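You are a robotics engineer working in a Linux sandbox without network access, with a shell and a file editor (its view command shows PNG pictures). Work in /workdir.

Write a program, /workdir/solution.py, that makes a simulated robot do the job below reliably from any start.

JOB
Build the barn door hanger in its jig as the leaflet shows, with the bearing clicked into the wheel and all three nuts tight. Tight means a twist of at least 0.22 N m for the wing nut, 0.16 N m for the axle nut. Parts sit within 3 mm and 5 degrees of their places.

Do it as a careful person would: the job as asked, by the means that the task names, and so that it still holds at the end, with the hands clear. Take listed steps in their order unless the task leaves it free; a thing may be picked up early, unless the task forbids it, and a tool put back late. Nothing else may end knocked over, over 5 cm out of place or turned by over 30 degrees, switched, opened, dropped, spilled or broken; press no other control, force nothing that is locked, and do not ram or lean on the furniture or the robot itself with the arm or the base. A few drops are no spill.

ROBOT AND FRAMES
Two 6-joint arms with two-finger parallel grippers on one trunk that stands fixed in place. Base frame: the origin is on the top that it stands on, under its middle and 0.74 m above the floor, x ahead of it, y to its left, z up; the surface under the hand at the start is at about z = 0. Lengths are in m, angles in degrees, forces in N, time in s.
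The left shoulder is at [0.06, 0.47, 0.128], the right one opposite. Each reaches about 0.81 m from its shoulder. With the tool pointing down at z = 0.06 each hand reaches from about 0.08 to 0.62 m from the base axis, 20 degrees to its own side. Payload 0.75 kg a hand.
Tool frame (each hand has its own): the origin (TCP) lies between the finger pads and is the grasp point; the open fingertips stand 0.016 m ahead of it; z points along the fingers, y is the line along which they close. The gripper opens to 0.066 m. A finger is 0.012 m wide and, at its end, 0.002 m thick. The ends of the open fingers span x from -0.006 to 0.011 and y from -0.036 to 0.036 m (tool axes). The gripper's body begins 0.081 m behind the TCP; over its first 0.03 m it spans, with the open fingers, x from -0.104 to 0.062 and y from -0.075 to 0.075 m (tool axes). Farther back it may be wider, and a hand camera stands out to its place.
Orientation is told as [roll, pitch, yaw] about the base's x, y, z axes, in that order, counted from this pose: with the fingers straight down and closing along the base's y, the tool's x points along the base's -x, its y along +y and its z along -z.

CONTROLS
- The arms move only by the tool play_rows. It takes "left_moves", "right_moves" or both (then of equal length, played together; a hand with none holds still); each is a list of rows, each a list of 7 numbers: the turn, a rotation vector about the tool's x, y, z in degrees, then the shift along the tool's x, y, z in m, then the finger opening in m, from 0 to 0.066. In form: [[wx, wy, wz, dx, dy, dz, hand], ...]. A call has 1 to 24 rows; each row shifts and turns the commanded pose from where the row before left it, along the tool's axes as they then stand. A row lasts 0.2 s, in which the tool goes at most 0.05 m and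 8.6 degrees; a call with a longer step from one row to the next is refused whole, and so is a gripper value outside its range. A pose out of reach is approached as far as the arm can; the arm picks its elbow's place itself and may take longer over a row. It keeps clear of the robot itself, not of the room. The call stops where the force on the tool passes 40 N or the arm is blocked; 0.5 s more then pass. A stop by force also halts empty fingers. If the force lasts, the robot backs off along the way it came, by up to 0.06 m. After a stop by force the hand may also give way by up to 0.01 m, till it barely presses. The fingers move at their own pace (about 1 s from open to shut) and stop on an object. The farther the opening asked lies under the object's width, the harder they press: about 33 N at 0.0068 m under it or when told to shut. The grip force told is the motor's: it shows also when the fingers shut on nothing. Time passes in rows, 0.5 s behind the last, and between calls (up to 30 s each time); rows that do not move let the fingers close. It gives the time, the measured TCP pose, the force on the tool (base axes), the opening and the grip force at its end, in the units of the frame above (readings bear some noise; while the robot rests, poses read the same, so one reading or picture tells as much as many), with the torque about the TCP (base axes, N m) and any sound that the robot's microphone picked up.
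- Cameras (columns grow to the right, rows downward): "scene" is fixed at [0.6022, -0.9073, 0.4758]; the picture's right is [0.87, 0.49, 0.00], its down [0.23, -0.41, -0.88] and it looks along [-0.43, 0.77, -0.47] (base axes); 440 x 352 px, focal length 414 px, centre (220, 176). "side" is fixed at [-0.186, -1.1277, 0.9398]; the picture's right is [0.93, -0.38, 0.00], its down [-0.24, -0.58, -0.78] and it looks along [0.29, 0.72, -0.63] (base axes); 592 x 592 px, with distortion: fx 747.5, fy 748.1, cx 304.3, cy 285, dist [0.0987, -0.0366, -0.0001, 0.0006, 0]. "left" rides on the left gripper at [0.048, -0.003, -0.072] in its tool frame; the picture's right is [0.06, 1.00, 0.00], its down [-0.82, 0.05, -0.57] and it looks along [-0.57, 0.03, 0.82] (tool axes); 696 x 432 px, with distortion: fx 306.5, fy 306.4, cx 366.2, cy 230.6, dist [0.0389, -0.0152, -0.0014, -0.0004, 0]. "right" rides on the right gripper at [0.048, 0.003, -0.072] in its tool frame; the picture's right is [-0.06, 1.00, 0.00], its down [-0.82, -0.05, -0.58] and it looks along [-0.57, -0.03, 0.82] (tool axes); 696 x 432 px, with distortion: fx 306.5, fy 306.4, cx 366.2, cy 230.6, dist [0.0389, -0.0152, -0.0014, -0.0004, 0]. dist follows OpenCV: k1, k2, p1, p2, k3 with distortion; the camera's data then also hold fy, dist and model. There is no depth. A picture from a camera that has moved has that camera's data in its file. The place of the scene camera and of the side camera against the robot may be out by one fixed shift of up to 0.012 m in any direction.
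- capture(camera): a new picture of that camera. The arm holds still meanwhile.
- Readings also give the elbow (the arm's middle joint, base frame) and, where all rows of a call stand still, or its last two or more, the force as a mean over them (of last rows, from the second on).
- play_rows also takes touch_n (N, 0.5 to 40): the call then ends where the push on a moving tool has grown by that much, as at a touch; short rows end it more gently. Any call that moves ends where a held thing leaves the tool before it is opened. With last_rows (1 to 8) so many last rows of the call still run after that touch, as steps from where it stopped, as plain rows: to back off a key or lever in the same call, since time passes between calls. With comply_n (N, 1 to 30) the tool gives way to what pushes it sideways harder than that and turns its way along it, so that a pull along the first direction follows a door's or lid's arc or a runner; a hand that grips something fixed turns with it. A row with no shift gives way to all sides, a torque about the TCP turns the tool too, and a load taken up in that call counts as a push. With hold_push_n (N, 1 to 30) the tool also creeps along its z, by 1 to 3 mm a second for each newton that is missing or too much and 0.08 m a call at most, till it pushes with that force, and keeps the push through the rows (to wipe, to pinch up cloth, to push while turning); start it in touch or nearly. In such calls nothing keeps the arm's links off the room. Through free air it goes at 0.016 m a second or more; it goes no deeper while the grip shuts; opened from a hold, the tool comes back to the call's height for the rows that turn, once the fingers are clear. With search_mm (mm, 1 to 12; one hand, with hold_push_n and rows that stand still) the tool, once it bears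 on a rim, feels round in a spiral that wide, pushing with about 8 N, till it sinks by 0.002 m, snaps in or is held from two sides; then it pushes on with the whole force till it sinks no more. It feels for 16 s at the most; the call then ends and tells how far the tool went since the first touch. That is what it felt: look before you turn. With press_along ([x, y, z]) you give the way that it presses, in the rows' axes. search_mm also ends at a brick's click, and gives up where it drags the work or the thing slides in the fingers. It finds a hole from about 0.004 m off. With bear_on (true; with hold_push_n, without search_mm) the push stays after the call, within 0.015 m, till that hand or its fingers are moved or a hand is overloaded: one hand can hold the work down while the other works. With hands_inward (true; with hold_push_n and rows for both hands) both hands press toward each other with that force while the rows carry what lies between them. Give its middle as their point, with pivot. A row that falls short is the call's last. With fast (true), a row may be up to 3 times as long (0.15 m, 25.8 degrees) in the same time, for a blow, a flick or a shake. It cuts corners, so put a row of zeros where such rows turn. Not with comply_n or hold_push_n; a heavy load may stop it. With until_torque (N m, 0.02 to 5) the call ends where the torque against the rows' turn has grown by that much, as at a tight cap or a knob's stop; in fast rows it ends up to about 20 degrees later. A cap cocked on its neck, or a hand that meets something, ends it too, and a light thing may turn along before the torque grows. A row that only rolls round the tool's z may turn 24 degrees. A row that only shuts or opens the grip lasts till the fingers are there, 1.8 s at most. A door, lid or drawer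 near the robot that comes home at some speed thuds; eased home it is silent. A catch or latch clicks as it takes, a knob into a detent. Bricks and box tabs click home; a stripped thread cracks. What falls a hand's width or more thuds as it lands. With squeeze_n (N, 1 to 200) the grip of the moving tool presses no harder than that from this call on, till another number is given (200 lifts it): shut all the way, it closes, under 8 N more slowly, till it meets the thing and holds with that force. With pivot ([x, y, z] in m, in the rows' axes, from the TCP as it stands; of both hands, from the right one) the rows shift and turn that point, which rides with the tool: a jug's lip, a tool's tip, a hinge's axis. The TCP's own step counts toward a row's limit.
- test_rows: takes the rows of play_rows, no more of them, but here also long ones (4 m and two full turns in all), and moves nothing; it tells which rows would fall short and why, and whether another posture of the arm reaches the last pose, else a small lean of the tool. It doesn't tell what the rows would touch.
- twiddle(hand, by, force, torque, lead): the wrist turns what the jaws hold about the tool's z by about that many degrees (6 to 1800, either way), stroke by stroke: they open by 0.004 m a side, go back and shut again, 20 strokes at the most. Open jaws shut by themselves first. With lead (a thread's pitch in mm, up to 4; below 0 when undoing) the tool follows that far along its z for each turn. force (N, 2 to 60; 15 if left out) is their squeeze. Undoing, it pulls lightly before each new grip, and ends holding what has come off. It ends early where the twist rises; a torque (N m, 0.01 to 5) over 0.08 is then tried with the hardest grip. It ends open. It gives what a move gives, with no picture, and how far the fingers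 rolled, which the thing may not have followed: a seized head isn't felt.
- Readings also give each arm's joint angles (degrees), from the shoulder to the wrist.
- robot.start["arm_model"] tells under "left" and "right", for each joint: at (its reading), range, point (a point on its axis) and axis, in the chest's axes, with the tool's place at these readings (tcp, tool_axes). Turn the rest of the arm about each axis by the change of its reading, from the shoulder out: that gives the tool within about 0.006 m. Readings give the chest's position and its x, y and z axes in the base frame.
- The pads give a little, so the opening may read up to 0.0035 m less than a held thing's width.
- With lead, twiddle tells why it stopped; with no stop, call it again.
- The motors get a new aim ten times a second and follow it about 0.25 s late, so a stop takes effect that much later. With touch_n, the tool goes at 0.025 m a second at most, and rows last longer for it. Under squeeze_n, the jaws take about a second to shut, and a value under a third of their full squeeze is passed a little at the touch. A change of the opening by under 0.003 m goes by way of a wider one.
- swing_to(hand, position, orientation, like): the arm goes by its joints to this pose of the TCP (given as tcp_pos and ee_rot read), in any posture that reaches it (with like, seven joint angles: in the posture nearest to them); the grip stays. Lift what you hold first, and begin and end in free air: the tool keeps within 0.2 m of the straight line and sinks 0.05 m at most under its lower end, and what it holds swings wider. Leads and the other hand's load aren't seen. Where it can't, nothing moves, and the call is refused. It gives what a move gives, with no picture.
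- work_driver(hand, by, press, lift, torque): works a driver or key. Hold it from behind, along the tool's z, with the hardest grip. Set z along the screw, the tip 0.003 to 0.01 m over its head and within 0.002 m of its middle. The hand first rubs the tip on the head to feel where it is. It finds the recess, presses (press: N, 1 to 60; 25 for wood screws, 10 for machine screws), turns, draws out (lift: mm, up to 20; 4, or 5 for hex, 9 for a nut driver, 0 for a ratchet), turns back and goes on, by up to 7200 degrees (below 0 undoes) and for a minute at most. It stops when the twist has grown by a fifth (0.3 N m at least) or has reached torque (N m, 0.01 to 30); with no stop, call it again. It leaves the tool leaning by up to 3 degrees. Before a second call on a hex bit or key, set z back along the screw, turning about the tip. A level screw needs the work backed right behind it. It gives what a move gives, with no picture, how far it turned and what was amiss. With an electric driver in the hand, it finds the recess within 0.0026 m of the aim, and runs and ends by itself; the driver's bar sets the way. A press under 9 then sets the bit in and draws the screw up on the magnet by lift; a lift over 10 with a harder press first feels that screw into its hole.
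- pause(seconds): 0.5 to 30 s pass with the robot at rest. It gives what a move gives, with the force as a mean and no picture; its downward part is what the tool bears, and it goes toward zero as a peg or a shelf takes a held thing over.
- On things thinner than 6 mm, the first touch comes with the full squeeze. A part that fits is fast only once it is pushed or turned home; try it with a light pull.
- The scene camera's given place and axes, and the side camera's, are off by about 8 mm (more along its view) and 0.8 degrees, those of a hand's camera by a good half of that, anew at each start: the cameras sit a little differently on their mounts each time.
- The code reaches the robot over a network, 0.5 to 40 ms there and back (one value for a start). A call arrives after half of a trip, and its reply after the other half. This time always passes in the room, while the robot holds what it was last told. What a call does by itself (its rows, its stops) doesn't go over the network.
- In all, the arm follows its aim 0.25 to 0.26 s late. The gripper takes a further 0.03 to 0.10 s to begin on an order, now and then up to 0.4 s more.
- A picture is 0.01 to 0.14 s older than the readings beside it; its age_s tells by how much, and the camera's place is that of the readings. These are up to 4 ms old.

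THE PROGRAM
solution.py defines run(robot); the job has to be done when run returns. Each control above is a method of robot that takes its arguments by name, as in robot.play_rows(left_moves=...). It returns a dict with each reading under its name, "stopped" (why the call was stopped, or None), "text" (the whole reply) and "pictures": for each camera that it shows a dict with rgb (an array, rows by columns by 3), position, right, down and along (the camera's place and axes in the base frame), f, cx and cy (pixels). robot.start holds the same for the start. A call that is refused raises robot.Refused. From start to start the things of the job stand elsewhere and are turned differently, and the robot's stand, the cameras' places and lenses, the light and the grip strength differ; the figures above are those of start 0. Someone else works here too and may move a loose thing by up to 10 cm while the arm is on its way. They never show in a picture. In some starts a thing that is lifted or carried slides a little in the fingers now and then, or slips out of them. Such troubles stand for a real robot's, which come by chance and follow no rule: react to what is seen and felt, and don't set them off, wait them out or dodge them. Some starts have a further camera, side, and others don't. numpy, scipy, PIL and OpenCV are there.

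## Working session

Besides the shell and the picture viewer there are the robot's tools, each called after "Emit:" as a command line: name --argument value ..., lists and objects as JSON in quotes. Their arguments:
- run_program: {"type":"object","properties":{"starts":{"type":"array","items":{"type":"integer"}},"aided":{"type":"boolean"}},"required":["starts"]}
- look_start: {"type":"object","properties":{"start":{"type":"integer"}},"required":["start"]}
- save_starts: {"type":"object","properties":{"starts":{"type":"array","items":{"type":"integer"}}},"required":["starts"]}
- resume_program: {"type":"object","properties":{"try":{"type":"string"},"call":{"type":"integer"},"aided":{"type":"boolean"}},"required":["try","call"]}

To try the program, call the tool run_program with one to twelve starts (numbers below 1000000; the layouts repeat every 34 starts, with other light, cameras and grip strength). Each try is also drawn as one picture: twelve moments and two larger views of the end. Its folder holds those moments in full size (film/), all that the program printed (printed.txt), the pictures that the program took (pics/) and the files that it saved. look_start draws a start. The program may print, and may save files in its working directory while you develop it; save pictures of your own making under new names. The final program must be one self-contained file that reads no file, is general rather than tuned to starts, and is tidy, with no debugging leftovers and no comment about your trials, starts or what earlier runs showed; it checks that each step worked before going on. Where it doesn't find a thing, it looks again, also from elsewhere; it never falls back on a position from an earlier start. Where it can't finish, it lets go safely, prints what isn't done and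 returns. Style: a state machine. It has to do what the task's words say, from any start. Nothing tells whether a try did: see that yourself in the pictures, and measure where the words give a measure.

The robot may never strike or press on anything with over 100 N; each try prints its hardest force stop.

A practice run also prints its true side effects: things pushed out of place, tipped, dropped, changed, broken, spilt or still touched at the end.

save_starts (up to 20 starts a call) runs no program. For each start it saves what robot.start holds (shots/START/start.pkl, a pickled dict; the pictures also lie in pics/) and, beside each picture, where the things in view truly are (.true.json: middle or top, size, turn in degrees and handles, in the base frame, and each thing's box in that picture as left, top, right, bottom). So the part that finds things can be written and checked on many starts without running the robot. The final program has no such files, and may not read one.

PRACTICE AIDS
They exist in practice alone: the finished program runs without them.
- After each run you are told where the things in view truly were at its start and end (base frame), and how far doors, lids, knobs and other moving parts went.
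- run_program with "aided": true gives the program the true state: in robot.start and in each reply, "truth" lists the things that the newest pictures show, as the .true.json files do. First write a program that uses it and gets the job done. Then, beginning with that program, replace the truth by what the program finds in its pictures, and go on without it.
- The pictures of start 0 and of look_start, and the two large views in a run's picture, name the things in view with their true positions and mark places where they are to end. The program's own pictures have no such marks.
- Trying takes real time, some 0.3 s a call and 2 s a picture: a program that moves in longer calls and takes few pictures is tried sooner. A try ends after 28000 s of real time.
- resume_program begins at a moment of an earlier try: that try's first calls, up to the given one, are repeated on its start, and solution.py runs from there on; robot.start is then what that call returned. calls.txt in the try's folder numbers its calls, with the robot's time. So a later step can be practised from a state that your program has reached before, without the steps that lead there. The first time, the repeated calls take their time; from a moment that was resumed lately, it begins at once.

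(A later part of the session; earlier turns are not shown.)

```bash
cd /workdir && cat src/70_job.py
```

```text
# ----------------------------------------------------------------- the job

class State(Enum):
    SURVEY = auto()         # photograph the whole bench
    CALIBRATE = auto()      # find the jig and the arms' errors
    TAKE_STOCK = auto()     # find the loose parts in the survey
    CHOOSE = auto()         # choose a part, an arm and a grasp
    APPROACH = auto()       # look at the part from close by
    SEARCH = auto()         # look round for a part that is not where it was
    GRASP = auto()
    RELAY = auto()          # set the part down where it can be taken up better
    AIM = auto()            # measure the stud and the held part
    INSERT = auto()
    SCREW = auto()
    TIGHTEN = auto()
    RELEASE = auto()
    CHECK = auto()          # see whether the part has reached its seat
    CLICK = auto()          # press the bearing home
    REGRIP = auto()         # take hold of a part that is on its stud
    RECOVER = auto()
    FINISH = auto()
    DONE = auto()


class Hopeless(Exception):
    """The job cannot be finished."""


class Job:
    """The state machine. Each state is a method of its name that returns the next state."""

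    VISITS = {State.SURVEY: 4, State.APPROACH: 16, State.AIM: 10, State.CLICK: 4, State.REGRIP: 4, State.RECOVER: 12}

    def __init__(self, robot):
        self.robot = robot
        self.arms = [Arm(robot, side) for side in ("left", "right")]
        self.room = Room(self.arms)
        self.calibration = None
        self.views = []
        self.done = []
        self.visits = Counter()
        self.part = None        # the loose part in question
        self.plan = None        # the option being carried out
        self.hold = None        # the held part's pose in the tool's frame
        self.place = None       # where the part sits on top of its studs
        self.on_stud = False    # whether the hand is down at a stud
        self.tight = False
        self.lost_at = None
        for arm in self.arms:
            picture = robot.start["pictures"][arm.side]
            arm.mount, _ = fit_mount(picture, inv(arm.told) @ camera_pose(picture), arm.opening)

    @property
    def step(self):
        return STEPS[len(self.done)]

    def run(self, state=State.SURVEY):
        while state is not State.DONE:
            try:
                self.visits[state] += 1
                if self.visits[state] > self.VISITS.get(state, np.inf):
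                    raise Hopeless(f"too many tries to {state.name.lower()}")
                state = getattr(self, state.name.lower())()
            except (Trouble, self.robot.Refused) as trouble:
                print(f"{state.name.lower()}: {trouble}")
                state = State.RECOVER
            except Hopeless as reason:
                print(f"giving up at the {self.step.name}: {reason}")
                state = State.FINISH

    # Moving about

    def park(self, arm):
        polar = arm.polar(arm.pose)
        rest = arm.from_polar(-10 * DEG * arm.inward, 0.27, 0.32, np.clip(polar[3], -90 * DEG, 90 * DEG))
        if norm(rest[:3, 3] - arm.pose[:3, 3]) > 0.06:
            arm.follow(self.room.route(arm, rest))

    def route(self, arm, goal):
        if self.hold is None:
            return self.room.route(arm, goal)
        return self.room.route(arm, goal, arm.pose[2, 3] - (arm.pose @ self.hold)[2, 3], self.step.kind.radius)

    def first_allowed(self, options, poses_of=lambda option: [option.pose]):
        """The best option whose poses, and the way to them, are free of the robot itself."""
        for option in options[:12]:
            first, *rest = poses_of(option)
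            if option.arm.allows(self.route(option.arm, first) + rest):
                return option
        return None

    def travel(self, arm, goal):
        if arm is not self.arm:
            self.park(self.arm)
            self.arm = arm
        arm.follow(self.route(arm, goal), 0.045 if self.hold is None else 0.03)
        if norm(arm.pose[:3, 3] - goal[:3, 3]) > 20 * MM:
            raise Trouble("the arm fell short of its goal")

    def look_at(self, target, distance, yaw, arms):
        """A picture of a point by whichever of the arms sees it best; None if none does."""
        option = self.first_allowed(ranked(option for arm in arms
                                           for option in viewpoints(self.room, arm, target, distance, yaw(arm))))
        if option is None:
            return None
        option.arm.grip = OPEN
        self.travel(option.arm, option.pose)
        return self.arm.look()

    # Getting to know the bench

    def survey(self):
        def station(arm, heading):
            return arm.from_polar(heading * arm.inward, 0.29, 0.32, -90 * DEG * arm.inward, -15 * DEG * arm.inward)

        headings = (np.arange(9) * 18 - 10 + 6 * (self.visits[State.SURVEY] % 3 - 1)) * DEG
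        for arm in self.arms:
            arm.grip = 0.0
            arm.follow([station(arm, arm.heading(arm.pose) * arm.inward), station(arm, headings[0])], 0.045)
        self.views = []
        for arm in self.arms:
            views = []
            for heading in headings[::-1]:
                arm.follow([station(arm, heading)], 0.045)
                views.append(arm.look())
            arm.bench = bench_colour(views)
            self.views += views
        return State.TAKE_STOCK if self.calibration else State.CALIBRATE

    def calibrate(self):
        view, self.room.jig = find_jig(self.views)
        self.room.chart(self.views)
        calibration = Calibration(self.arms, self.room.jig)
        for arm in sorted(self.arms, key=lambda one: one is not view.arm):
            for distance, share, turn in ((0.26, 0, 90), (0.26, 0.5, -90), (0.18, 1, 0), (0.17, 1, 90)):
                jig = calibration.jig
                end = min((STUDS[0].x, STUDS[2].x), key=lambda x: arm.stretch(jig @ shift(x) @ FINGERS_DOWN))
                along = arm.heading(jig) + wrap(yaw_of(jig) - arm.heading(jig), np.pi)
                view = self.look_at(carry(jig, [share * end, 0, STRAP_TOP]), distance,
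                                    lambda one: along + turn * DEG * one.inward, [arm])
                if view is not None:
                    self.sight_jig(calibration, view)
        if len(calibration.sightings) < 3:
            return State.SURVEY
        for view in self.views:
            view.arm.correct(view)
            if view.shows(view.project(carry(calibration.jig, JIG_EDGES[:, :3]))).mean() > 0.5:
                self.sight_jig(calibration, view)
        self.calibration = calibration
        return State.TAKE_STOCK

    def sight_jig(self, calibration, view):
        found = fit_jig(view, align_jig(view, calibration.jig, 70 * MM, 8 * DEG)[1])
        if not calibration.sightings:
            found = fit_jig(view, right_way_round(view, found.pose))
        if found.support > 0.4:
            calibration.add(view, found)
            calibration.solve()
            self.room.jig = calibration.jig

    def take_stock(self):
        for view in self.views:
            view.arm.correct(view)
        self.room.chart(self.views)
        self.room.parts = find_parts(self.views, self.room, [step.kind for step in STEPS[len(self.done):]])
        return State.CHOOSE

    # Fetching a part

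    def choose(self):
        if len(self.done) == len(STEPS):
            return State.FINISH
        choices = [(self.first_allowed(picks(self.room, self.step, part),
                                       lambda option: [option.pose @ shift(z=-HOVER), option.pose]), part)
                   for part in self.room.parts if part.kind is self.step.kind]
        choices = [(option, part) for option, part in choices if option]
        if not choices:
            self.park(self.arm)
            return State.SURVEY
        self.plan, self.part = min(choices, key=lambda choice: choice[0].cost)
        return State.APPROACH

    def approach(self):
        arm, part = self.plan.arm, self.part
        arm.grip = OPEN
        self.travel(arm, self.plan.pose @ shift(z=-HOVER))
        pose = find_close(arm.look(), part)
        if pose is None:
            self.room.parts.remove(part)
            self.lost_at = part.pose[:3, 3]
            return State.SEARCH
        grasp = pose @ inv(part.pose) @ self.plan.pose
        part.pose = pose
        if apart(grasp, self.plan.pose) > 12 * MM or abs(yaw_of(inv(grasp) @ self.plan.pose)) > 12 * DEG:
            return State.CHOOSE
        self.plan.pose = grasp
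        return State.GRASP

    def search(self):
        wanted = [step.kind for step in STEPS[len(self.done):]]
        for turn in (0, 90 * DEG, -90 * DEG):
            view = self.look_at(self.lost_at * [1, 1, 0], 0.34, lambda arm: arm.heading(make_pose(self.lost_at)) + turn,
                                self.arms)
            found = find_parts([view], self.room, wanted) if view else []
            new = [part for part in found if part.kind is self.step.kind
                   and all(apart(part.pose, known.pose) > 15 * MM for known in self.room.parts)]
            if new:
                self.room.parts += new
                break
        return State.CHOOSE

    def grasp(self):
        arm, part, kind = self.arm, self.part, self.part.kind
        arm.grip = approach_opening(kind)
        arm.move(shift(z=kind.height - kind.tip + 10 * MM) @ self.plan.pose)
        if not arm.sink(self.plan.pose[:3, 3]):
            arm.ease()
            if arm.pose[2, 3] > self.plan.pose[2, 3] + 4 * MM:
                raise Trouble(f"the fingers met something on their way down to the {kind.name}")
        self.room.parts.remove(part)
        self.lost_at = part.pose[:3, 3]
        self.close_on(part.pose)
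        arm.move(arm.pose @ shift(z=-HOVER), 0.02)
        self.measure_hold()
        return State.AIM

    def close_on(self, pose):
        arm, kind = self.arm, self.step.kind
        arm.set_grip(0)
        if not arm.holds(kind):
            raise Trouble(f"the fingers closed to {arm.opening / MM:.0f} mm, not on the {kind.name}")
        self.hold = inv(arm.pose) @ pose
        self.hold[1, 3] = 0

    def measure_hold(self):
        """Finds how the part lies between the fingers; returns the picture with the part masked."""
        arm, kind = self.arm, self.step.kind
        view = arm.look()
        if not arm.holds(kind):
            raise Trouble(f"the {kind.name} has slipped")
        found = refine_held(view, kind, arm.pose, self.hold)
        if found.support > 0.3:
            self.hold = inv(arm.pose) @ found.pose
        view.hide_solid(carry(arm.pose @ self.hold, kind.solid()))
        return view

    def relay(self):
        arm, kind = self.arm, self.step.kind
        plan = self.first_allowed(relays(self.room, arm, self.step, self.hold),
                                  lambda option: [shift(z=25 * MM) @ option.pose, option.pose])
        if plan is None:
            raise Hopeless("there is no place to set it down")
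        self.travel(arm, shift(z=25 * MM) @ plan.pose)
        if not arm.sink(plan.pose[:3, 3] - [0, 0, 3 * MM], load=3):
            arm.ease()
        self.room.parts.append(Part(kind, levelled(arm.pose @ self.hold, 0)))
        self.hold = None
        arm.set_grip(approach_opening(kind))
        arm.rise(HOVER)
        return State.CHOOSE

    # Mounting it

    def aim(self):
        arm, step = self.arm, self.step

        def poses_of(option):
            rolled = [option.pose @ spin(roll) for roll in np.linspace(0, option.stroke, 1 + int(option.stroke * 1.5))]
            return [beside(option.pose, step, self.hold)] + rolled

        self.plan = self.first_allowed(mounts(self.room, arm, step, self.hold), poses_of)
        if self.plan is None or (self.plan.cost > RELAY_COST and not self.visits[State.RELAY]):
            return State.RELAY
        self.travel(arm, beside(self.plan.pose, step, self.hold))
        jig = sight_studs(self.measure_hold(), self.room.jig, step, self.done)
        if jig is None:
            raise Trouble("the stud does not show")
        self.place = levelled(jig @ shift(step.x, 0, step.top), step.top)
        turn = 0 if step.kind is STILE else yaw_of(inv(self.place) @ self.plan.pose @ self.hold)
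        self.plan.pose = self.place @ spin(turn) @ inv(self.hold)
        arm.move(shift(z=17 * MM) @ self.plan.pose)
        arm.move(shift(z=11 * MM) @ self.plan.pose)
        return State.INSERT

    def underside(self):
        return (self.arm.pose @ self.hold)[2, 3]

    def insert(self):
        arm, step, over = self.arm, self.step, self.plan.pose[:3, 3]
        arm.sink(over + [0, 0, 3 * MM])
        arm.sink(over - [0, 0, 5 * MM], stride=1.3 * MM)
        if self.underside() > step.top - 3.5 * MM:
            down = arm.pose[:3, :3].T @ [0, 0, -1]
            arm.play([arm.shift_row()] * 2, hold_push_n=8, search_mm=5, press_along=down.tolist())
            arm.slack = np.zeros(6)
        if self.underside() > step.top - 3.5 * MM:
            arm.rise(20 * MM)
            return State.RELAY if self.visits[State.INSERT] % 3 == 0 else State.AIM
        self.on_stud = True
        return self.lower()

    def lower(self):
        arm, step = self.arm, self.step
        goal = arm.pose[:3, 3] + [0, 0, step.let_go - self.underside()]
        if step.lead:
            if arm.push < 8:
                arm.sink(goal, stride=1.3 * MM, steer=0.3 * MM)
            return State.SCREW
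        if not arm.sink(goal, stride=6 * MM, load=8, steer=0.4 * MM):
            arm.ease()
        return State.RELEASE

    def roll(self, angle, each=22.5 * DEG, **options):
        """Turns the held nut down its thread; tells whether its twist has stopped that."""
        arm, count = self.arm, int(np.ceil(angle / each - 0.01))
        row = [0, 0, angle / count / DEG, 0, 0, self.step.lead * angle / count / (2 * np.pi), arm.grip]
        stopped = arm.play([row] * count, **options)
        if stopped and "torque" not in stopped and "blocked" not in stopped:
            raise Trouble(stopped)
        return bool(stopped)

    def roll_back(self, angle, underside):
        """Lets go of the nut, rolls the wrist back and takes hold again at the nut's height."""
        arm, kind = self.arm, self.step.kind
        goal = np.r_[arm.pose[:2, 3], underside + kind.tip + 1 * MM + FINGERTIP]
        arm.grip = 2 * kind.radius + 10 * MM
        count = int(np.ceil(angle / (22.5 * DEG) - 0.01))
        arm.play_through([arm.shift_row()] + [[0, 0, -angle / count / DEG, 0, 0, 0, arm.grip]] * count)
        recentre = arm.shift_row(np.clip(goal - arm.pose[:3, 3], -5 * MM, 5 * MM) * [0.7, 0.7, 1])
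        arm.grip = 0.0
        arm.play_through([recentre] + [arm.shift_row()] * 2)
        if not arm.holds(kind):
            raise Trouble(f"the fingers closed to {arm.opening / MM:.0f} mm, not on the {kind.name}")

    def screw(self):
        arm, step = self.arm, self.step
        period = np.pi if step.kind is WING_NUT else 30 * DEG
        back = int(self.plan.stroke / period + 0.01) * period
        outset, first, turned = arm.joints[5], self.underside(), 0.0
        end = outset + self.plan.stroke - (20 * DEG if step.kind is WING_NUT else 0)
        while turned < 8 * 2 * np.pi:
            before = arm.joints[5]
            seated = self.roll(end - before, until_torque=0.15)
            turned += arm.joints[5] - before
            if seated:
                return State.TIGHTEN
            if before == outset:
                arm.ease(3.5 * MM)
            self.roll_back(back, max(step.seat, first - step.lead * turned / (2 * np.pi)))
        return State.RELEASE

    def tighten(self):
        arm, step = self.arm, self.step
        twist, period = (0.5, np.pi) if step.kind is WING_NUT else (0.22, 30 * DEG)
        outset = arm.joints_for(self.plan.pose)[5]
        for _ in range(3):
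            back = int((arm.joints[5] - outset) / period) * period
            if arm.joints[5] > outset + self.plan.stroke - 45 * DEG and back > 0:
                self.roll_back(min(back, np.pi), step.seat)
            room = outset + self.plan.stroke - arm.joints[5]
            self.tight = self.roll(min(room, 60 * DEG), 3 * DEG, until_torque=twist)
            if self.tight:
                break
        return State.RELEASE

    def release(self):
        arm, step = self.arm, self.step
        self.hold = None
        arm.set_grip(min(OPEN, step.kind.width + 14 * MM))
        arm.rise(step.top + FINGERTIP + 14 * MM - arm.pose[2, 3])
        self.on_stud = False
        return State.CHECK

    def check(self):
        arm, step = self.arm, self.step
        self.plan = self.first_allowed(mounts(self.room, arm, step, self.upright_hold()))
        arm.grip = OPEN
        self.travel(arm, shift(z=12 * MM) @ arm.pose @ shift(20 * MM))
        view = arm.look()
        jig = sight_studs(view, self.room.jig, step, self.done + [step])
        jig = self.room.jig if jig is None else jig
        found = find_on_stud(view, jig, step)
        if found is None:
            self.lost_at = carry(jig, [step.x, 0, 0])
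            return State.SEARCH
        height = (inv(jig) @ found.pose)[2, 3]
        self.part = Part(step.kind, levelled(found.pose, height))
        if height > step.seat + 4 * MM or (step.lead and not self.tight):
            return State.REGRIP
        if step.kind is BEARING and "snap" not in arm.heard:
            return State.CLICK
        print(f"{step.name}: done")
        self.done.append(step)
        self.visits.clear()
        self.tight = False
        return State.CHOOSE

    def upright_hold(self):
        """How the part would lie in the fingers if the hand, turned as it is, took it upright."""
        part = Part(self.step.kind, self.room.jig)
        turn = np.pi * round(wrap(yaw_of(self.arm.pose @ FINGERS_DOWN) - yaw_of(part.pose)) / np.pi)
        return inv(grasp_pose(part, turn, 0)) @ part.pose

    def click(self):
        """Presses the bearing down with both fingertips, one on each side of the axle."""
        arm, step = self.arm, self.step
        tool = (make_pose(self.part.pose[:3, 3] * [1, 1, 0], self.plan.pose[:3, :3])
                @ shift(-3.5 * MM, 0, -step.seat - step.kind.height - FINGERTIP))
        arm.grip = 24 * MM
        self.travel(arm, shift(z=28 * MM) @ tool)
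        self.on_stud = True
        arm.sink(tool[:3, 3] + [0, 0, 4 * MM])
        arm.sink(tool[:3, 3] - [0, 0, 5 * MM], stride=1.5 * MM, load=4 + 6 * self.visits[State.CLICK], steer=0.3 * MM)
        arm.rise(step.top + FINGERTIP + 14 * MM - arm.pose[2, 3])
        self.on_stud = False
        return State.CHECK

    def regrip(self):
        arm, step, part = self.arm, self.step, self.part
        turn = yaw_of(inv(part.pose) @ self.plan.pose @ FINGERS_DOWN)
        if step.kind in (STILE, WING_NUT):
            turn = np.pi * np.floor(turn / np.pi + 0.1)
        tool = grasp_pose(part, turn, 0)
        arm.grip = approach_opening(step.kind)
        self.travel(arm, shift(z=step.top + FINGERTIP + 10 * MM - tool[2, 3]) @ tool)
        self.on_stud = True
        if not arm.sink(tool[:3, 3]):
            arm.ease()
        self.close_on(part.pose)
        return self.lower()

    # When things go wrong, and the end

    def recover(self):
        arm, kind = self.arm, self.step.kind
        arm.play([arm.shift_row()])
        if self.on_stud:
            return State.RELEASE
        if self.hold is not None and arm.holds(kind):
            arm.rise(20 * MM)
            return State.AIM
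        lost = self.hold is not None or self.part not in self.room.parts
        self.hold, self.lost_at = None, arm.pose[:3, 3]
        arm.set_grip(max(arm.grip, min(OPEN, arm.opening + 12 * MM)))
        arm.rise(min(HOVER, 0.11 - arm.pose[2, 3]))
        if not self.calibration:
            return State.SURVEY
        return State.SEARCH if lost else State.CHOOSE

    def finish(self):
        try:
            if self.hold is not None and not self.on_stud:
                self.relay()
            elif self.on_stud:
                self.release()
            self.park(self.arm)
        except (Trouble, Hopeless, self.robot.Refused) as trouble:
            print(f"finish: {trouble}")
        missing = [step.name for step in STEPS[len(self.done):]]
        print("not done: " + ", ".join(missing) if missing else "the hanger is built")
        return State.DONE


def run(robot):
    Job(robot).run()
```

```bash
cd /workdir && ls dev runs | head -120 && cat dev/aid.py dev/h.py dev/g.py dev/off.py dev/build.py dev/ed.py dev/sm.sh
```

```text
dev:
aid.py
base0.py
base1.py
build.py
ctl1.py
ctl2.py
ctl3.py
data.py
dims.py
e1.py
e2.py
ed.py
fake.py
fing.pkl
fing0.py
fing1.py
g.py
h.py
jig.pkl
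jig1.py
kin1.py
kin2.py
lay.py
lay2.py
lg.sh
m.png
m1.png
mont.py
off.py
sm.sh
sol.py
t0.py
t1.py
t2.py
t3.py
t4.py
t5.py
t6.py
t_cal.py
t_pole.py
t_st.py
t_z.py
tile.py
vis0.py
x.py

runs:
002_start1
004_start0
005_start0
007_start1
007_start19
007_start29
007_start33
008_start19
008_start29
008_start33
009_start1
009_start4
010_start0
010_start34
011_start0
011_start34
012_start0
013_start0
013_start34
014_start0
015_start34
016_start0
017_start34
018_start0
019_start34
020_start0
021_start0
021_start1
021_start17
021_start29
def find_parts(views,room,kinds):
    for c in ('scene','side'):
        if c in JOB[0].robot.start['pictures']: JOB[0].robot.capture(camera=c)
    G=room.jig@inv(true_jig());out=[]
    for k in set(kinds):
        for i in range(len(TRUTH.get(k.name,[]))):
            P=G@true_pose(k.name,i)
            if k is STILE and STILE_FLIP: P=P@spin(np.pi)
            if P[2,3]<.0155: out.append(Part(k,levelled(P,RIDGE_TOP if P[2,3]>.008 else 0)))
    for p in out:
        if p.kind is WASHER: p.pose=make_pose(p.pose[:3,3])@spin(yaw_of(room.jig)+np.pi/2)
    return out
STILE_FLIP=False
def find_close(view,part):
    f=refine(view,part.kind,part.pose,16*MM)
    if f.support<.33: return None
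    P=levelled(f.pose,part.pose[2,3])
    if part.kind is WASHER and P[2,3]>0: Q=block_turn(view,P);note('block',st(inv(P)@Q));P=Q
    return P
def see(s,R):
    for t in R.get('truth') or []:
        L=TRUTH.setdefault(t['name'],[])
        if t['name']!='wing nut': TRUTH[t['name']]=[t]
    W=[t for t in R.get('truth') or [] if t['name']=='wing nut'];L=TRUTH.get('wing nut',[])
    if len(W)==1 and L:
        d=lambda t:norm(np.subtract(t['centre'],W[0]['centre']));o=max(L,key=d)
        if len(L)==2 or d(o)>.01: W=W+[o]
    if W: TRUTH['wing nut']=W
Spy.see=see
import pickle,os,sys,time,traceback
np.set_printoptions(precision=2,suppress=True,linewidth=200)
LOGF=open('log.txt','a',buffering=1)
N=[0];TRUTH={};PICS=[];MOVES=[]
def note(*a): print(N[0],'#',*[f'{x:.4g}' if isinstance(x,float) else x for x in a],file=LOGF)
def mm(T): return np.r_[T[:3,3]*1e3]
def st(T): return to_step(T)*np.r_[[1e3]*3,[1/DEG]*3]
class Spy:
    def __init__(s,r):
        s.r=r;s.start=r.start;s.Refused=r.Refused;s.see(r.start)
    def __getstate__(s): return {}
    def __setstate__(s,d): pass
    def see(s,R):
        T={}
        for t in R.get('truth') or []: T.setdefault(t['name'],[]).append(t)
        TRUTH.update(T)
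    def __getattr__(s,name):
        if name.startswith('_'): raise AttributeError(name)
        def call(**k):
            N[0]+=1
            R=getattr(s.r,name)(**k)
            f=sys._getframe(1);W=[]
            while f and f.f_code.co_name not in('run','main','w'): W.append(f.f_code.co_name);f=f.f_back
            W='<'.join([w for w in W if w not in('play','follow','play_through')][:3])
            h=k.get('hand') or k.get('camera') or ('left' if 'left_moves' in k else 'right')
            if name=='capture':
                s.see(R);p=dict(R['pictures'][h]);p.pop('rgb');PICS.append((N[0],h,p,s.__dict__.get('last')));return R
            ex={a:b for a,b in R.items() if not a.startswith(('left_','right_','chest','text','truth','clock','pictures','stops so','stopped in')) and 'allow' not in a and b}
            ex={a:str(b).replace('the force on the tool changed by as much as was asked; the commanded pose now lies on the row\'s line, as far along as the tool got','TOUCH') for a,b in ex.items()}
            o={a:b for a,b in k.items() if not a.endswith('moves') and a!='hand'}
            if 'clock' in R:
                s.last={a:b for a,b in R.items() if a not in('text','truth','pictures')}
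                MOVES.append((N[0],name,k,s.last,R['stopped']))
                g=lambda n:np.array(R[f'{h}_{n}']);j=lambda v,p:' '.join(f'{x:.{p}f}' for x in v)
                print(N[0],f"{R['clock']:.0f}s",h[0],W,name if name!='play_rows' else len(k[h+'_moves']),'|',j(g('tcp_pos')*1e3,1),'|',j(g('ee_rot'),1),'|F',j(g('contact_force'),0),'|T %.2f'%g('wrist_torque')[2],'|g %.1f %.0f'%(g('opening')*1e3,g('finger_force')),o or '',ex or '',file=LOGF)
            else: print(N[0],W,name,R['text'][:200].replace('\n',' '),file=LOGF)
            return R
        return call
def show(v,*items,tag=''):
    sc=2;im=cv2.resize(v.rgb[...,::-1],None,fx=sc,fy=sc,interpolation=cv2.INTER_CUBIC)
    for f in items:
        for u,s,k in zip(v.project(carry(f.pose,f.outline[:,:3])),f.shown,f.found):
            if s: cv2.circle(im,tuple(int(x) for x in ((u+.5)*sc-.5)*16),14,(0,255,0) if k else (0,0,255),-1,shift=4)
    os.makedirs('ov',exist_ok=True);cv2.imwrite(f'ov/{N[0]:04d}{tag}.jpg',im)
def true_pose(name,i=0):
    t=TRUTH[name][i];return shift(*t['centre'][:2],t['foot_top_z'][0])@spin(t['yaw']*DEG)
def tell(*names):
    for n in names:
        for t in TRUTH.get(n,[]): note('TRUE',n,t['centre'],t['foot_top_z'],'yaw',t['yaw'],'tilt',t['tilt'])
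def save(job,tag):
    os.makedirs('ck',exist_ok=True);pickle.dump((job,TRUTH),open(f'ck/{N[0]}.pkl','wb'));note('CHECKPOINT',tag)
def restore(robot,run,n):
    job,T=pickle.load(open(f'/workdir/runs/{run}/ck/{n}.pkl','rb'));TRUTH.update(T);N[0]=n;job.robot=robot
    for a in job.arms: a.robot=robot
    return job
START=int(os.getcwd().split('start')[-1].split('_')[0]) if 'start' in os.getcwd() else -1
def kind_named(n): return [k for k in KINDS if k.name==n][0]
Kind.__reduce__=lambda k:(kind_named,(k.name,))
def run(robot):
    sys.modules.setdefault(__name__,type(sys)(__name__)).__dict__.update(globals())
    try: main(Spy(robot))
    except Exception: traceback.print_exc(file=LOGF);traceback.print_exc(limit=-2)
    finally: pickle.dump(PICS,open('pics.pkl','wb'));pickle.dump(MOVES,open('moves.pkl','wb'))
# hooks round the real Job: logging, overlays, checkpoints, resume
LOOKS=[];JOB=[None];CUR=[None,[],0];STATE=['']
def flush():
    if CUR[0] is not None and CUR[1]:
        n=N[0];N[0]=CUR[2];show(CUR[0],*CUR[1][-3:]);N[0]=n
    CUR[0]=None;CUR[1]=[]
_look=Arm.look
def look(self):
    flush();v=_look(self);j=JOB[0];CUR[:]=[v,[],N[0]]
    LOOKS.append(dict(n=N[0],side=self.side,state=STATE[0],step=len(j.done),pose=v.pose,tool=self.pose,told=self.told,joints=v.joints,errors=self.errors,mount=self.mount,opening=self.opening,jig=j.room.jig,hold=j.hold,part=j.part and j.part.pose,truth=dict(TRUTH),bench=self.bench))
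    return v
Arm.look=look
_fit=fit
def fit(view,outline,pose,*a,**k):
    f=_fit(view,outline,pose,*a,**k);w=sys._getframe(1).f_code.co_name
    if w=='fit_jig' and a[-1]!=(5,3,2,2) or w=='fit_mount': return f
    if view is CUR[0]:
        CUR[1].append(f)
    if view is CUR[0] or w=='fit_jig': note('fit',w,'sup %.2f n %d'%(f.support,f.shown.sum()),st(inv(pose)@f.pose))
    return f
def true_jig():
    J=true_pose('hanger strap');J[2,3]=0;return J
def hook(name):
    m=getattr(Job,name)
    def w(self,*a):
        if sys._getframe(1).f_code.co_name=='run':
            STATE[0]=name;vs=self.views;self.views=vs if name in('calibrate',) else []
            for v in vs: v.blurred=(None,None)
            os.makedirs('ck',exist_ok=True);f=f'ck/{N[0]}.pkl'
            if not os.path.exists(f): pickle.dump((self,TRUTH,name),open(f,'wb'))
            self.views=vs
            note('STATE',name.upper(),self.step.name if len(self.done)<8 else '', 'cpu %.0f'%time.process_time())
        try: r=m(self,*a)
        except Exception as e: note('EXC',repr(e));raise
        if name in('choose','aim') and self.plan and len(self.done)<8: note('plan',self.plan.arm.side,'cost %.2f'%self.plan.cost,self.plan.arm.polar(self.plan.pose)/[DEG,MM,MM,DEG,DEG,DEG],'stroke %.0f'%(self.plan.stroke/DEG))
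        if name=='calibrate' and self.calibration:
            note('cal',self.calibration.solve(),*[a.errors/np.r_[[DEG]*8,MM] for a in self.arms])
            if 'hanger strap' in TRUTH: note('gauge',st(inv(true_jig())@self.room.jig))
        if name=='take_stock' or name=='search': note('parts',*[f'{p.kind.name}{np.round(mm(p.pose))}{p.likeness:.2f}' for p in self.room.parts])
        if name in('grasp','aim') and self.hold is not None: note('hold',mm(self.hold),'under %.1f'%(self.underside()*1e3),'yaw %.1f'%(yaw_of(self.hold)/DEG))
        if name=='insert': note('under %.1f'%(self.underside()*1e3),'off',mm(self.arm.pose@self.hold)-mm(self.place))
        if name=='check' and self.part: note('height %.1f'%mm(self.part.pose)[2])
        if name in('check','grasp') and self.part: tell(self.part.kind.name)
        return r
    setattr(Job,name,w)
for s_ in State:
    if s_ is not State.DONE: hook(s_.name.lower())
def step_no(i): return STEPS[i]
Step.__reduce__=lambda k:(step_no,(STEPS.index(k),))
def main(robot):
    try:
        if robot.start['clock']>0:
            r,n=open('/workdir/dev/resume.txt').read().split()[:2];job,T,name=pickle.load(open(f'/workdir/runs/{r}/ck/{n}.pkl','rb'));TRUTH.update(T);N[0]=int(n);job.robot=robot
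            for a in job.arms: a.robot=robot
            JOB[0]=job;globals().get('experiment',lambda j,s:j.run(s))(job,State[name.upper()])
        else:
            JOB[0]=Job(robot);JOB[0].run()
    finally: flush();pickle.dump(LOOKS,open('looks.pkl','wb'))
"""offline helpers"""
import sys,pickle,glob,json,os,time
sys.path.insert(0,'/workdir/dev')
os.system('python3 /workdir/dev/build.py lib')
from sol import *
import data
np.set_printoptions(precision=2,suppress=True,linewidth=170)
class Fake:
    def __init__(s,n): s.start=pickle.load(open(f'/workdir/shots/{n}/start.pkl','rb'))
def arms_for(n):
    R=Fake(n);A={}
    for h in('left','right'):
        a=A[h]=Arm(R,h);p=R.start['pictures'][h]
        a.mount,_=fit_mount(p,inv(a.told)@camera_pose(p),a.opening)
    return A
def view_of(a,p):
    a.read(p['rd']);v=View(dict(p['cam'],rgb=cv2.imread(p['file'])[...,::-1]),a.pose@a.mount);hide_fingers(v,a.pose,a.opening);v.arm=a;v.joints=a.joints;return v
def draw(v,*items,sc=1):
    im=v.rgb[...,::-1].copy();im[v.free==0]=im[v.free==0]*[1,.7,.7]+[30,0,0]
    im=cv2.resize(im,None,fx=sc,fy=sc,interpolation=cv2.INTER_CUBIC)
    for o,f in items:
        for u,s,k in zip(v.project(carry(f.pose,o[:,:3])),f.shown,f.found):
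            if s: cv2.circle(im,tuple(np.int32(((u+.5)*sc-.5)*16)),16 if sc<2 else 16,(0,255,0) if k else (0,0,255),-1,shift=4)
    return im
def sheet(ims,nc,sc=1,name='/workdir/dev/m.png'):
    H=max(i.shape[0] for i in ims);W=max(i.shape[1] for i in ims);M=np.zeros((-(-len(ims)//nc)*H,nc*W,3),np.uint8)
    for k,i in enumerate(ims): M[k//nc*H:k//nc*H+i.shape[0],k%nc*W:k%nc*W+i.shape[1]]=i
    cv2.imwrite(name,cv2.resize(M,None,fx=sc,fy=sc,interpolation=cv2.INTER_AREA if sc<=1 else cv2.INTER_CUBIC))
def plot(series,title='',W=420,H=260):
    im=np.full((H,W,3),255,np.uint8);S=[np.asarray(y,float) for y in series];lo=min(y.min() for y in S);hi=max(y.max() for y in S)+1e-9
    cols=[(0,0,0),(0,0,255),(0,160,0),(255,0,0),(200,0,200),(0,160,200),(150,150,0)]
    for y,c in zip(S,cols):
        P=np.int32(np.c_[np.linspace(10,W-10,len(y)),H-10-(y-lo)/(hi-lo)*(H-30)]);cv2.polylines(im,[P],False,c,1,cv2.LINE_AA)
        for p in P: cv2.circle(im,tuple(int(x) for x in p),2,c,-1)
    cv2.putText(im,f'{title} [{lo:.2f},{hi:.2f}]',(3,13),0,.45,(0,0,0),1);cv2.rectangle(im,(0,0),(W-1,H-1),(200,200,200));return im
def pics(run):
    P=pickle.load(open(f'/workdir/runs/{run}/pics.pkl','rb'));F={}
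    for h in('left','right','side','scene'):
        F[h]=sorted(glob.glob(f'/workdir/runs/{run}/pics/*_{h}.png'),key=lambda f:int(os.path.basename(f).split('_')[0]));F[h]=F[h][len(F[h])-sum(p[1]==h for p in P):]
    return {n:dict(h=h,cam=c,rd=rd,file=F[h].pop(0)) for n,h,c,rd in P}
class A_: pass
def looks(run,state=None,step=None):
    L=pickle.load(open(f'/workdir/runs/{run}/looks.pkl','rb'));P=pics(run);B={}
    for l in L:
        if l['bench'] is not None: B[l['side']]=l['bench']
    for l in L:
        if (state and l['state'] not in state.split()) or (step is not None and l['step'] not in np.atleast_1d(step)): continue
        p=P[l['n']];v=View(dict(p['cam'],rgb=cv2.imread(p['file'])[...,::-1]),l['pose']);hide_fingers(v,l['tool'],l['opening'])
        v.arm=A_();v.arm.bench=B.get(l['side']);v.arm.side=l['side'];v.arm.mount=l['mount'];v.joints=l['joints'];l['run']=run
        yield l,v
def runs(*pats): return [f.split('/')[-2] for p in pats for f in sorted(glob.glob(f'/workdir/runs/{p}*/looks.pkl'))]
def crop(v,pt,half,*fits,size=300,text=''):
    c=v.project(np.array([pt]))[0];r=half/v.pixel_size(np.array(pt));sc=size/2/r
    M=np.array([[sc,0,size/2-c[0]*sc],[0,sc,size/2-c[1]*sc]]);im=cv2.warpAffine(np.ascontiguousarray(v.rgb[...,::-1]),M,(size,size),flags=cv2.INTER_CUBIC)
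    for f in fits:
        for u,s,k in zip(v.project(carry(f.pose,f.outline[:,:3])),f.shown,f.found):
            if s: cv2.circle(im,tuple(int(x) for x in (M@[*u,1])*16),18,(0,255,0) if k else (0,0,255),-1,shift=4)
    cv2.putText(im,text,(2,12),0,.42,(255,255,0),1);return im
"""build.py [extra files...] : joins src/*.py (+ extras from dev/) into solution.py ; also writes dev/sol.py (src only)"""
import glob,sys
S='\n\n\n'.join(open(f).read().strip('\n') for f in sorted(glob.glob('/workdir/src/*.py')))+'\n'
open('/workdir/dev/sol.py','w').write(S)
if sys.argv[1:]!=['lib']:
    open('/workdir/solution.py','w').write(S+''.join('\n\n'+open('/workdir/dev/'+f).read() for f in sys.argv[1:]))
import glob
class F:
    def __init__(s,p): s.f=glob.glob(f'/workdir/src/{p}*')[0] if p[0].isdigit() else '/workdir/dev/'+p;s.s=open(s.f).read()
    def r(s,a,b,n=1):
        assert s.s.count(a)>=1,('missing',a[:70]);assert n==0 or s.s.count(a)==n,('count',s.s.count(a),a[:70]);s.s=s.s.replace(a,b);return s.w()
    def cut(s,a,b,new):
        i=s.s.index(a);j=s.s.index(b,i+1) if b else len(s.s);s.s=s.s[:i]+new+s.s[j:];return s.w()
    def w(s): open(s.f,'w').write(s.s);return s
#!/bin/bash
awk -v a=${2:-0} -v b=${3:-99999} '$1>=a && $1<=b' /workdir/runs/$1/log.txt | grep " # " | grep -v "fit fit_jig" | sed 's/  */ /g; s/\(fit [a-z_]*\) sup \([0-9.]*\) n.*/\1 \2/; s/fit //; s/refine_held/held/; s/sight_studs/ss/; s/ stroke 0//' | cut -c1-150 | grep -v "${4:-TRUE}" | awk '/STATE/{printf "\n%s %s ",$1,$4;next}{$1="";$2="";printf "%s;",$0}' | sed 's/  */ /g' | cut -c1-420; echo
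```

```bash
cd /workdir && dev/sm.sh 021_start0 | cut -c1-330; cat dev/lg.sh; grep -n "STATE" runs/021_start0/log.txt | sed -n '1,200p' | awk '{printf "%s %s %s; ",$1,$4,$5}' | cut -c1-100
```

```text
0 SURVEY 
57 CALIBRATE cal [1.42 1.32 1.46 1.79 1.1 1.68 0.46 0.87 0.77 1.19 1.47] [ 1.06 -0.6 0.6 -2.15 0.39 1.16 0.04 -0. -1.2 ] [-0.4 -1.1 0.24 2.32 -0.56 -0.81 0.53; gauge [0.61 0.79 0. 0. 0. 0.45];
92 TAKE_STOCK parts spacer[ 225. -354. 0.]1.00 roller wheel[ 53. -295. 0.]1.00 door stile[426. 70. 0.]1.00 wing nut[181. 323. 0.]1.00 wing nut[138. 134. 0.]1.0;
94 CHOOSE plan left cost 0.25 [ -47.4 539.35 20. -162.84 0. 0. ];
95 APPROACH refine 0.84;
101 GRASP held 0.73; hold [ 5.07 0.04 17.87] under 32.5 yaw -178.9;
111 AIM held 0.68; ss 0.82; ss 0.85; plan left cost 0.02 [-74.5 508.64 68.91 14. -0.29 0.06]; hold [ 4.91 0.02 17.91] under 63.7 yaw -178.9;
119 INSERT under 18.6 off [ -0.51 1.03 -32.39];
129 RELEASE 
131 CHECK ss 0.71; ss 0.77; find_on_stud 0.50; height 17.0;
135 CHOOSE plan left cost 0.18 [-77. 345.82 19. 16.56 0. 0. ];
137 APPROACH refine 0.75;
140 GRASP held 0.65; hold [-0.44 -0.13 16.61] under 36.6 yaw 178.9;
149 AIM held 0.51; ss 0.63; ss 0.53; plan left cost 0.15 [ -74.26 483.96 67.59 -110.44 -0.84 -0.11] stroke 220; hold [-0.5 -0.18 16.58] under 61.6 yaw 179.1;
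155 INSERT under 43.2 off [ 1.85 -1.92 -7.77];
168 SCREW 
209 TIGHTEN 
210 RELEASE 
212 CHECK ss 0.94; ss 0.47; find_on_stud 0.71; height 35.3;
216 CHOOSE plan left cost 0.49 [-50.08 190.49 19. -81.52 0. 0. ];
217 APPROACH refine 0.89;
220 GRASP held 0.51; hold [ 0.89 0.01 18.69] under 38.5 yaw -178.4;
230 AIM held 0.58; ss 0.85; ss 0.78; plan left cost 0.39 [ -76.05 561.55 69.68 -120. 0.39 0.05] stroke 220; hold [ 0.86 0.01 18.67] under 60.3 yaw -178.5;
236 INSERT under 44.7 off [ 0.67 0.22 -6.26];
254 SCREW 
292 TIGHTEN 
293 RELEASE 
295 CHECK ss 0.86; ss 0.53; find_on_stud 0.61; height 36.3;
299 CHOOSE plan right cost 0.01 [ 35.05 204.25 19. 2.61 0. 0. ];
300 APPROACH refine 0.35;
305 GRASP held 0.42; hold [ 3.59 0.12 17.85] under 39.2 yaw -90.4;
313 AIM held 0.36; ss 0.87; ss 0.71; plan right cost 0.00 [ 62.53 304.61 82.83 0.59 -0.19 0.56]; hold [ 7.51 1. 17.9 ] under 74.9 yaw -90.4;
319 INSERT under 18.7 off [ -2.33 -3.83 -46.34];
331 RELEASE 
333 CHECK ss 0.85; ss 0.72; find_on_stud 0.50; height 18.5;
337 CHOOSE plan right cost 0.00 [ 92.19 178.5 18. 1.74 0. 0. ];
338 APPROACH refine 0.39;
341 GRASP held 0.34; hold [ 1.41 -0.11 17.2 ] under 38.9 yaw 90.2;
351 AIM held 0.57; ss 0.78; ss 0.66; plan right cost 0.00 [ 62.7 297.43 82.27 -0.15 0.15 0.65]; hold [ 0.27 0.08 17.27] under 76.0 yaw 90.2;
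357 INSERT under 48.3 off [ 1.07 0.35 -16.66];
369 RELEASE 
371 CHECK ss 0.94; ss 0.88; find_on_stud 0.65; height 27.2;
375 CHOOSE plan right cost 0.01 [ 7.92 239.51 20. -6.53 0. 0. ];
376 APPROACH refine 0.84;
379 GRASP held 0.42; hold [ 1.85 0.03 20.19] under 37.3 yaw -135.0;
387 AIM held 0.44; ss 0.90; ss 0.56; plan right cost 0.00 [ 62.74 298.47 85.17 0.51 -0.31 0.14]; hold [ 1.72 -0.11 20.18] under 76.9 yaw -135.0;
393 INSERT under 40.0 off [ 1.06 0.46 -25. ];
406 RELEASE 
408 CHECK ss 0.92; ss 0.88; find_on_stud 0.75; height 36.3;
412 CLICK 
423 CHECK ss 0.93; ss 0.91; find_on_stud 0.69; height 35.2;
427 CHOOSE plan right cost 0.03 [ 17.5 148.07 27.5 17.05 0. 0. ];
428 APPROACH refine 0.67; block [0. 0. 0. 0. 0. 0.];
431 GRASP held 0.52; hold [ 2.36 0.11 13.64] under 50.5 yaw -179.9;
440 AIM held 0.44; ss 0.93; ss 0.47; plan right cost 0.00 [ 62.65 297.34 78.6 0.27 -0.15 0.09]; hold [ 2.24 -0.17 13.61] under 75.9 yaw -179.9;
446 INSERT under 49.2 off [ 0.53 0.66 -15.82];
459 RELEASE 
461 CHECK ss 0.91; ss 0.91; find_on_stud 0.56; height 45.6;
465 CHOOSE plan right cost 0.32 [ 78.63 290.08 19. 47.18 0. 0. ];
466 APPROACH refine 0.91;
469 GRASP held 0.39; hold [ 0.04 0.15 17.3 ] under 37.8 yaw -60.7;
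478 AIM held 0.35; ss 0.85; ss 0.59; plan right cost 0.21 [ 62.86 295.85 82.24 -149.68 -0.15 -0.4 ] stroke 300; hold [ 0.71 0.08 17.24] under 75.4 yaw -60.7;
485 INSERT under 58.2 off [ 1.05 -0.4 -6.8 ];
495 SCREW 
518 TIGHTEN 
519 RELEASE 
521 CHECK ss 0.91; ss 0.62; find_on_stud 0.48; height 50.4;
525 CHOOSE 
525 FINISH 

#!/bin/bash
# lg.sh run from to : raw log between call numbers
awk -v a=$2 -v b=$3 '$1>=a && $1<=b' /workdir/runs/$1/log.txt | sed 's/  */ /g; s/; the commanded pose is now the measured one//; s/, .press_along.: [^]]*]//' | cut -c1-${4:-200}
1:0 SURVEY door; 41:57 CALIBRATE door; 83:92 TAKE_STOCK door; 85:94 CHOOSE door; 88:95 APPROACH door
```

```bash
cd /workdir && grep -h "insert\|STATE INSERT" runs/021_start0/log.txt | cut -c1-150 | sed -n '1,75p'
```

```text
119 # STATE INSERT door stile cpu 7
120 147s l nudge<sink<insert 1 | 194.2 -24.0 75.5 | 1.7 0.2 -89.2 |F -0 3 1 |T 0.13 |g 53.4 33  
121 147s l nudge<sink<insert 1 | 194.4 -25.1 72.6 | 1.8 0.0 -89.2 |F 1 -2 2 |T 0.07 |g 53.4 33  
122 148s l nudge<sink<insert 1 | 194.7 -25.2 71.5 | 1.8 0.0 -89.2 |F -0 -2 3 |T 0.10 |g 53.4 33  
123 149s l nudge<sink<insert 1 | 194.6 -24.9 70.5 | 1.8 0.0 -89.2 |F 1 -4 3 |T 0.06 |g 53.4 33  
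124 150s l nudge<sink<insert 1 | 194.6 -24.4 68.4 | 1.8 0.0 -89.3 |F -1 -1 3 |T 0.06 |g 53.4 33  
125 150s l nudge<sink<insert 1 | 194.5 -24.3 65.2 | 1.8 -0.1 -89.3 |F 0 -2 3 |T 0.08 |g 53.4 33  
126 151s l nudge<sink<insert 1 | 194.4 -24.0 62.5 | 1.8 0.0 -89.3 |F 0 -2 3 |T 0.15 |g 53.4 32  
155 # STATE INSERT outer wing nut cpu 7
156 176s l nudge<sink<insert 1 | 191.2 -1.4 75.6 | -1.0 -0.6 35.8 |F 5 -15 -2 |T 0.06 |g 15.2 32  
157 176s l nudge<sink<insert 1 | 190.5 0.4 73.1 | -1.0 -0.6 35.8 |F 5 -15 -2 |T 0.06 |g 15.2 33  
158 177s l nudge<sink<insert 1 | 190.3 1.2 70.0 | -1.1 -0.5 35.6 |F 4 -14 -1 |T 0.06 |g 15.2 33  
159 178s l nudge<sink<insert 1 | 190.0 2.0 67.3 | -1.2 -0.5 35.5 |F 4 -13 0 |T 0.11 |g 15.2 33  
160 178s l nudge<sink<insert 1 | 190.7 0.4 67.5 | -1.7 -0.3 35.4 |F -1 2 3 |T 0.04 |g 15.2 34  
161 179s l nudge<sink<insert 1 | 190.6 -0.4 67.5 | -1.8 -0.3 35.4 |F -1 1 3 |T -0.03 |g 15.2 33  
162 180s l nudge<sink<insert 1 | 190.6 -0.5 67.4 | -2.3 -0.1 35.4 |F 2 -13 5 |T 0.12 |g 15.2 33  
163 180s l nudge<sink<insert 1 | 190.5 -0.3 67.5 | -2.6 0.1 35.4 |F 3 -13 6 |T 0.04 |g 15.2 33  
164 181s l nudge<sink<insert 1 | 190.5 -0.2 67.4 | -2.8 0.1 35.4 |F 2 -10 9 |T 0.05 |g 15.2 33  
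165 194s l insert 2 | 192.2 -1.9 60.2 | -1.8 0.1 34.6 |F -0 -2 2 |T 0.00 |g 14.0 33 {'hold_push_n': 8, 'search_mm': 5, 'press_along': [-0.031710630498
236 # STATE INSERT inner wing nut cpu 8
237 317s l nudge<sink<insert 1 | 192.8 -79.2 77.5 | -2.0 -2.1 44.0 |F 3 -19 2 |T 0.13 |g 15.2 33  
238 317s l nudge<sink<insert 1 | 194.2 -79.2 75.9 | -2.0 -2.1 44.0 |F 4 -19 2 |T 0.14 |g 15.2 33  
239 318s l nudge<sink<insert 1 | 194.4 -78.0 72.0 | -1.8 -2.2 44.0 |F 4 -20 1 |T -0.06 |g 15.2 33  
240 319s l nudge<sink<insert 1 | 194.2 -78.0 70.1 | -1.8 -2.2 44.0 |F 5 -22 1 |T -0.06 |g 15.2 33  
241 320s l nudge<sink<insert 1 | 194.3 -78.5 69.7 | -2.0 -2.1 44.1 |F 5 -18 1 |T -0.09 |g 15.2 33  
242 320s l nudge<sink<insert 1 | 194.1 -78.1 67.2 | -2.0 -2.1 44.1 |F 4 -15 1 |T -0.05 |g 15.2 33  
243 321s l nudge<sink<insert 1 | 193.6 -78.1 64.1 | -2.0 -2.1 44.2 |F 5 -18 1 |T -0.08 |g 15.2 33  
319 # STATE INSERT spacer cpu 9
320 447s r nudge<sink<insert 1 | 204.1 -203.9 86.7 | -2.5 1.2 63.2 |F 2 2 4 |T 0.05 |g 17.9 33  
321 448s r nudge<sink<insert 1 | 204.1 -204.3 84.2 | -2.5 1.1 63.1 |F 0 1 4 |T 0.11 |g 17.9 33  
322 449s r nudge<sink<insert 1 | 203.9 -204.0 82.7 | -2.5 1.1 63.1 |F 1 1 4 |T 0.07 |g 17.9 33  
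323 449s r nudge<sink<insert 1 | 204.4 -203.8 79.9 | -2.5 1.1 63.2 |F -0 2 4 |T 0.04 |g 17.9 33  
324 450s r nudge<sink<insert 1 | 204.4 -204.2 79.0 | -2.5 1.1 62.9 |F 2 2 10 |T 0.06 |g 17.9 33  
325 464s r insert 2 | 200.2 -207.4 60.9 | -3.7 0.7 61.9 |F 0 1 1 |T 0.00 |g 17.9 33 {'hold_push_n': 8, 'search_mm': 5, 'press_along': [0.0044156326732
357 # STATE INSERT roller wheel cpu 9
358 490s r nudge<sink<insert 1 | 199.8 -211.2 86.2 | -1.9 1.2 63.4 |F 3 2 2 |T 0.10 |g 59.7 33  
359 491s r nudge<sink<insert 1 | 199.8 -210.0 84.6 | -1.9 1.0 63.4 |F 2 0 2 |T 0.06 |g 59.7 33  
360 492s r nudge<sink<insert 1 | 199.6 -209.7 83.0 | -1.9 1.0 63.5 |F -0 2 1 |T -0.08 |g 59.7 33  
361 493s r nudge<sink<insert 1 | 199.7 -210.0 81.9 | -1.9 1.0 63.5 |F 0 1 2 |T -0.06 |g 59.7 33  
362 493s r nudge<sink<insert 1 | 199.7 -210.5 80.7 | -2.0 1.0 63.5 |F -0 2 2 |T -0.16 |g 59.7 33  
363 494s r nudge<sink<insert 1 | 199.6 -210.9 79.4 | -2.0 1.0 63.4 |F -0 2 2 |T -0.10 |g 59.7 33  
364 495s r nudge<sink<insert 1 | 199.7 -210.4 77.2 | -1.9 1.0 63.4 |F -0 1 2 |T -0.12 |g 59.7 33  
365 496s r nudge<sink<insert 1 | 199.8 -210.4 74.9 | -1.9 1.2 63.5 |F -1 0 3 |T -0.10 |g 59.7 33  
366 496s r nudge<sink<insert 1 | 199.9 -210.4 72.7 | -1.9 1.1 63.5 |F 1 4 2 |T -0.08 |g 59.7 33  
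369 498s r ease<lower<insert 1 | 200.3 -210.4 62.3 | -1.9 0.9 63.5 |F -2 -1 13 |T -0.18 |g 59.7 32  
393 # STATE INSERT ball bearing cpu 10
394 519s r nudge<sink<insert 1 | 200.3 -211.3 88.2 | -2.3 1.1 63.1 |F 1 5 2 |T -0.11 |g 28.1 32  
395 520s r nudge<sink<insert 1 | 200.0 -211.4 86.1 | -2.3 1.5 63.1 |F -2 -7 0 |T 0.09 |g 28.1 33  
396 520s r nudge<sink<insert 1 | 200.0 -211.2 85.1 | -2.3 1.7 63.1 |F -3 -8 -2 |T 0.09 |g 28.1 33  
397 521s r nudge<sink<insert 1 | 200.5 -210.0 83.3 | -2.3 1.8 63.2 |F -2 -8 -1 |T 0.12 |g 28.1 33  
398 522s r nudge<sink<insert 1 | 200.7 -207.9 83.3 | -2.3 1.3 63.1 |F 5 4 1 |T 0.14 |g 28.1 32  
399 522s r nudge<sink<insert 1 | 199.8 -209.2 81.6 | -2.3 1.4 63.2 |F 2 6 1 |T -0.01 |g 28.1 33  
400 523s r nudge<sink<insert 1 | 199.8 -209.4 80.1 | -2.3 1.2 63.2 |F 1 5 5 |T -0.11 |g 28.1 33  
401 524s r nudge<sink<insert 1 | 199.9 -209.4 80.0 | -2.3 1.1 63.2 |F 2 7 4 |T -0.09 |g 28.1 33  
402 524s r nudge<sink<insert 1 | 200.5 -208.8 77.4 | -2.2 0.6 63.1 |F -0 3 3 |T -0.09 |g 28.1 33  
446 # STATE INSERT washer cpu 10
447 559s r nudge<sink<insert 1 | 200.0 -211.6 82.0 | -2.1 1.1 63.2 |F 2 7 1 |T -0.08 |g 21.8 33  
448 560s r nudge<sink<insert 1 | 200.0 -212.3 79.5 | -2.1 0.8 63.2 |F 3 4 3 |T 0.09 |g 21.8 33  
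449 561s r nudge<sink<insert 1 | 199.6 -212.8 76.9 | -2.1 1.4 63.2 |F -4 -7 -2 |T 0.08 |g 21.8 33  
450 561s r nudge<sink<insert 1 | 200.3 -211.4 76.3 | -2.1 1.5 63.2 |F -3 -8 -2 |T 0.18 |g 21.8 33  
451 562s r nudge<sink<insert 1 | 200.8 -209.9 76.1 | -2.1 1.0 63.3 |F 4 5 2 |T 0.13 |g 21.8 33  
452 563s r nudge<sink<insert 1 | 200.4 -210.0 75.1 | -2.1 0.9 63.2 |F 6 7 2 |T 0.13 |g 21.8 33  
453 564s r nudge<sink<insert 1 | 200.3 -209.4 74.3 | -2.1 0.8 63.2 |F 4 5 2 |T 0.13 |g 21.8 32  
454 564s r nudge<sink<insert 1 | 200.1 -209.9 73.2 | -2.1 0.6 63.2 |F 3 8 2 |T -0.03 |g 21.8 34  
455 565s r nudge<sink<insert 1 | 200.1 -209.8 71.6 | -2.0 0.3 63.3 |F 4 8 2 |T -0.05 |g 21.8 33  
456 566s r nudge<sink<insert 1 | 200.2 -209.8 70.0 | -2.0 0.0 63.3 |F 3 7 4 |T -0.05 |g 21.8 33  
485 # STATE INSERT axle nut cpu 11
486 591s r nudge<sink<insert 1 | 199.4 -209.7 86.7 | 2.7 0.5 -146.8 |F 1 1 4 |T 0.10 |g 28.9 33  
487 592s r nudge<sink<insert 1 | 198.8 -210.7 84.3 | 2.7 0.5 -146.8 |F 1 1 3 |T -0.07 |g 28.9 33  
488 593s r nudge<sink<insert 1 | 198.7 -210.8 83.0 | 2.7 0.5 -146.8 |F 1 1 4 |T 0.01 |g 28.9 33  
489 594s r nudge<sink<insert 1 | 198.7 -211.3 81.8 | 2.7 0.5 -146.8 |F 1 2 3 |T -0.10 |g 28.9 33  
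490 594s r nudge<sink<insert 1 | 198.6 -211.3 79.6 | 2.7 0.5 -146.8 |F 1 1 4 |T 0.07 |g 28.9 34  
491 595s r nudge<sink<insert 1 | 198.6 -211.5 77.8 | 2.7 0.5 -146.7 |F 2 1 3 |T 0.08 |g 28.9 33  
492 596s r nudge<sink<insert 1 | 198.6 -211.5 76.3 | 2.7 0.5 -146.7 |F 3 1 3 |T 0.08 |g 28.9 33  
493 596s r nudge<sink<insert 1 | 198.8 -211.4 74.0 | 2.8 0.5 -146.8 |F 2 0 4 |T 0.06 |g 28.9 33  
```

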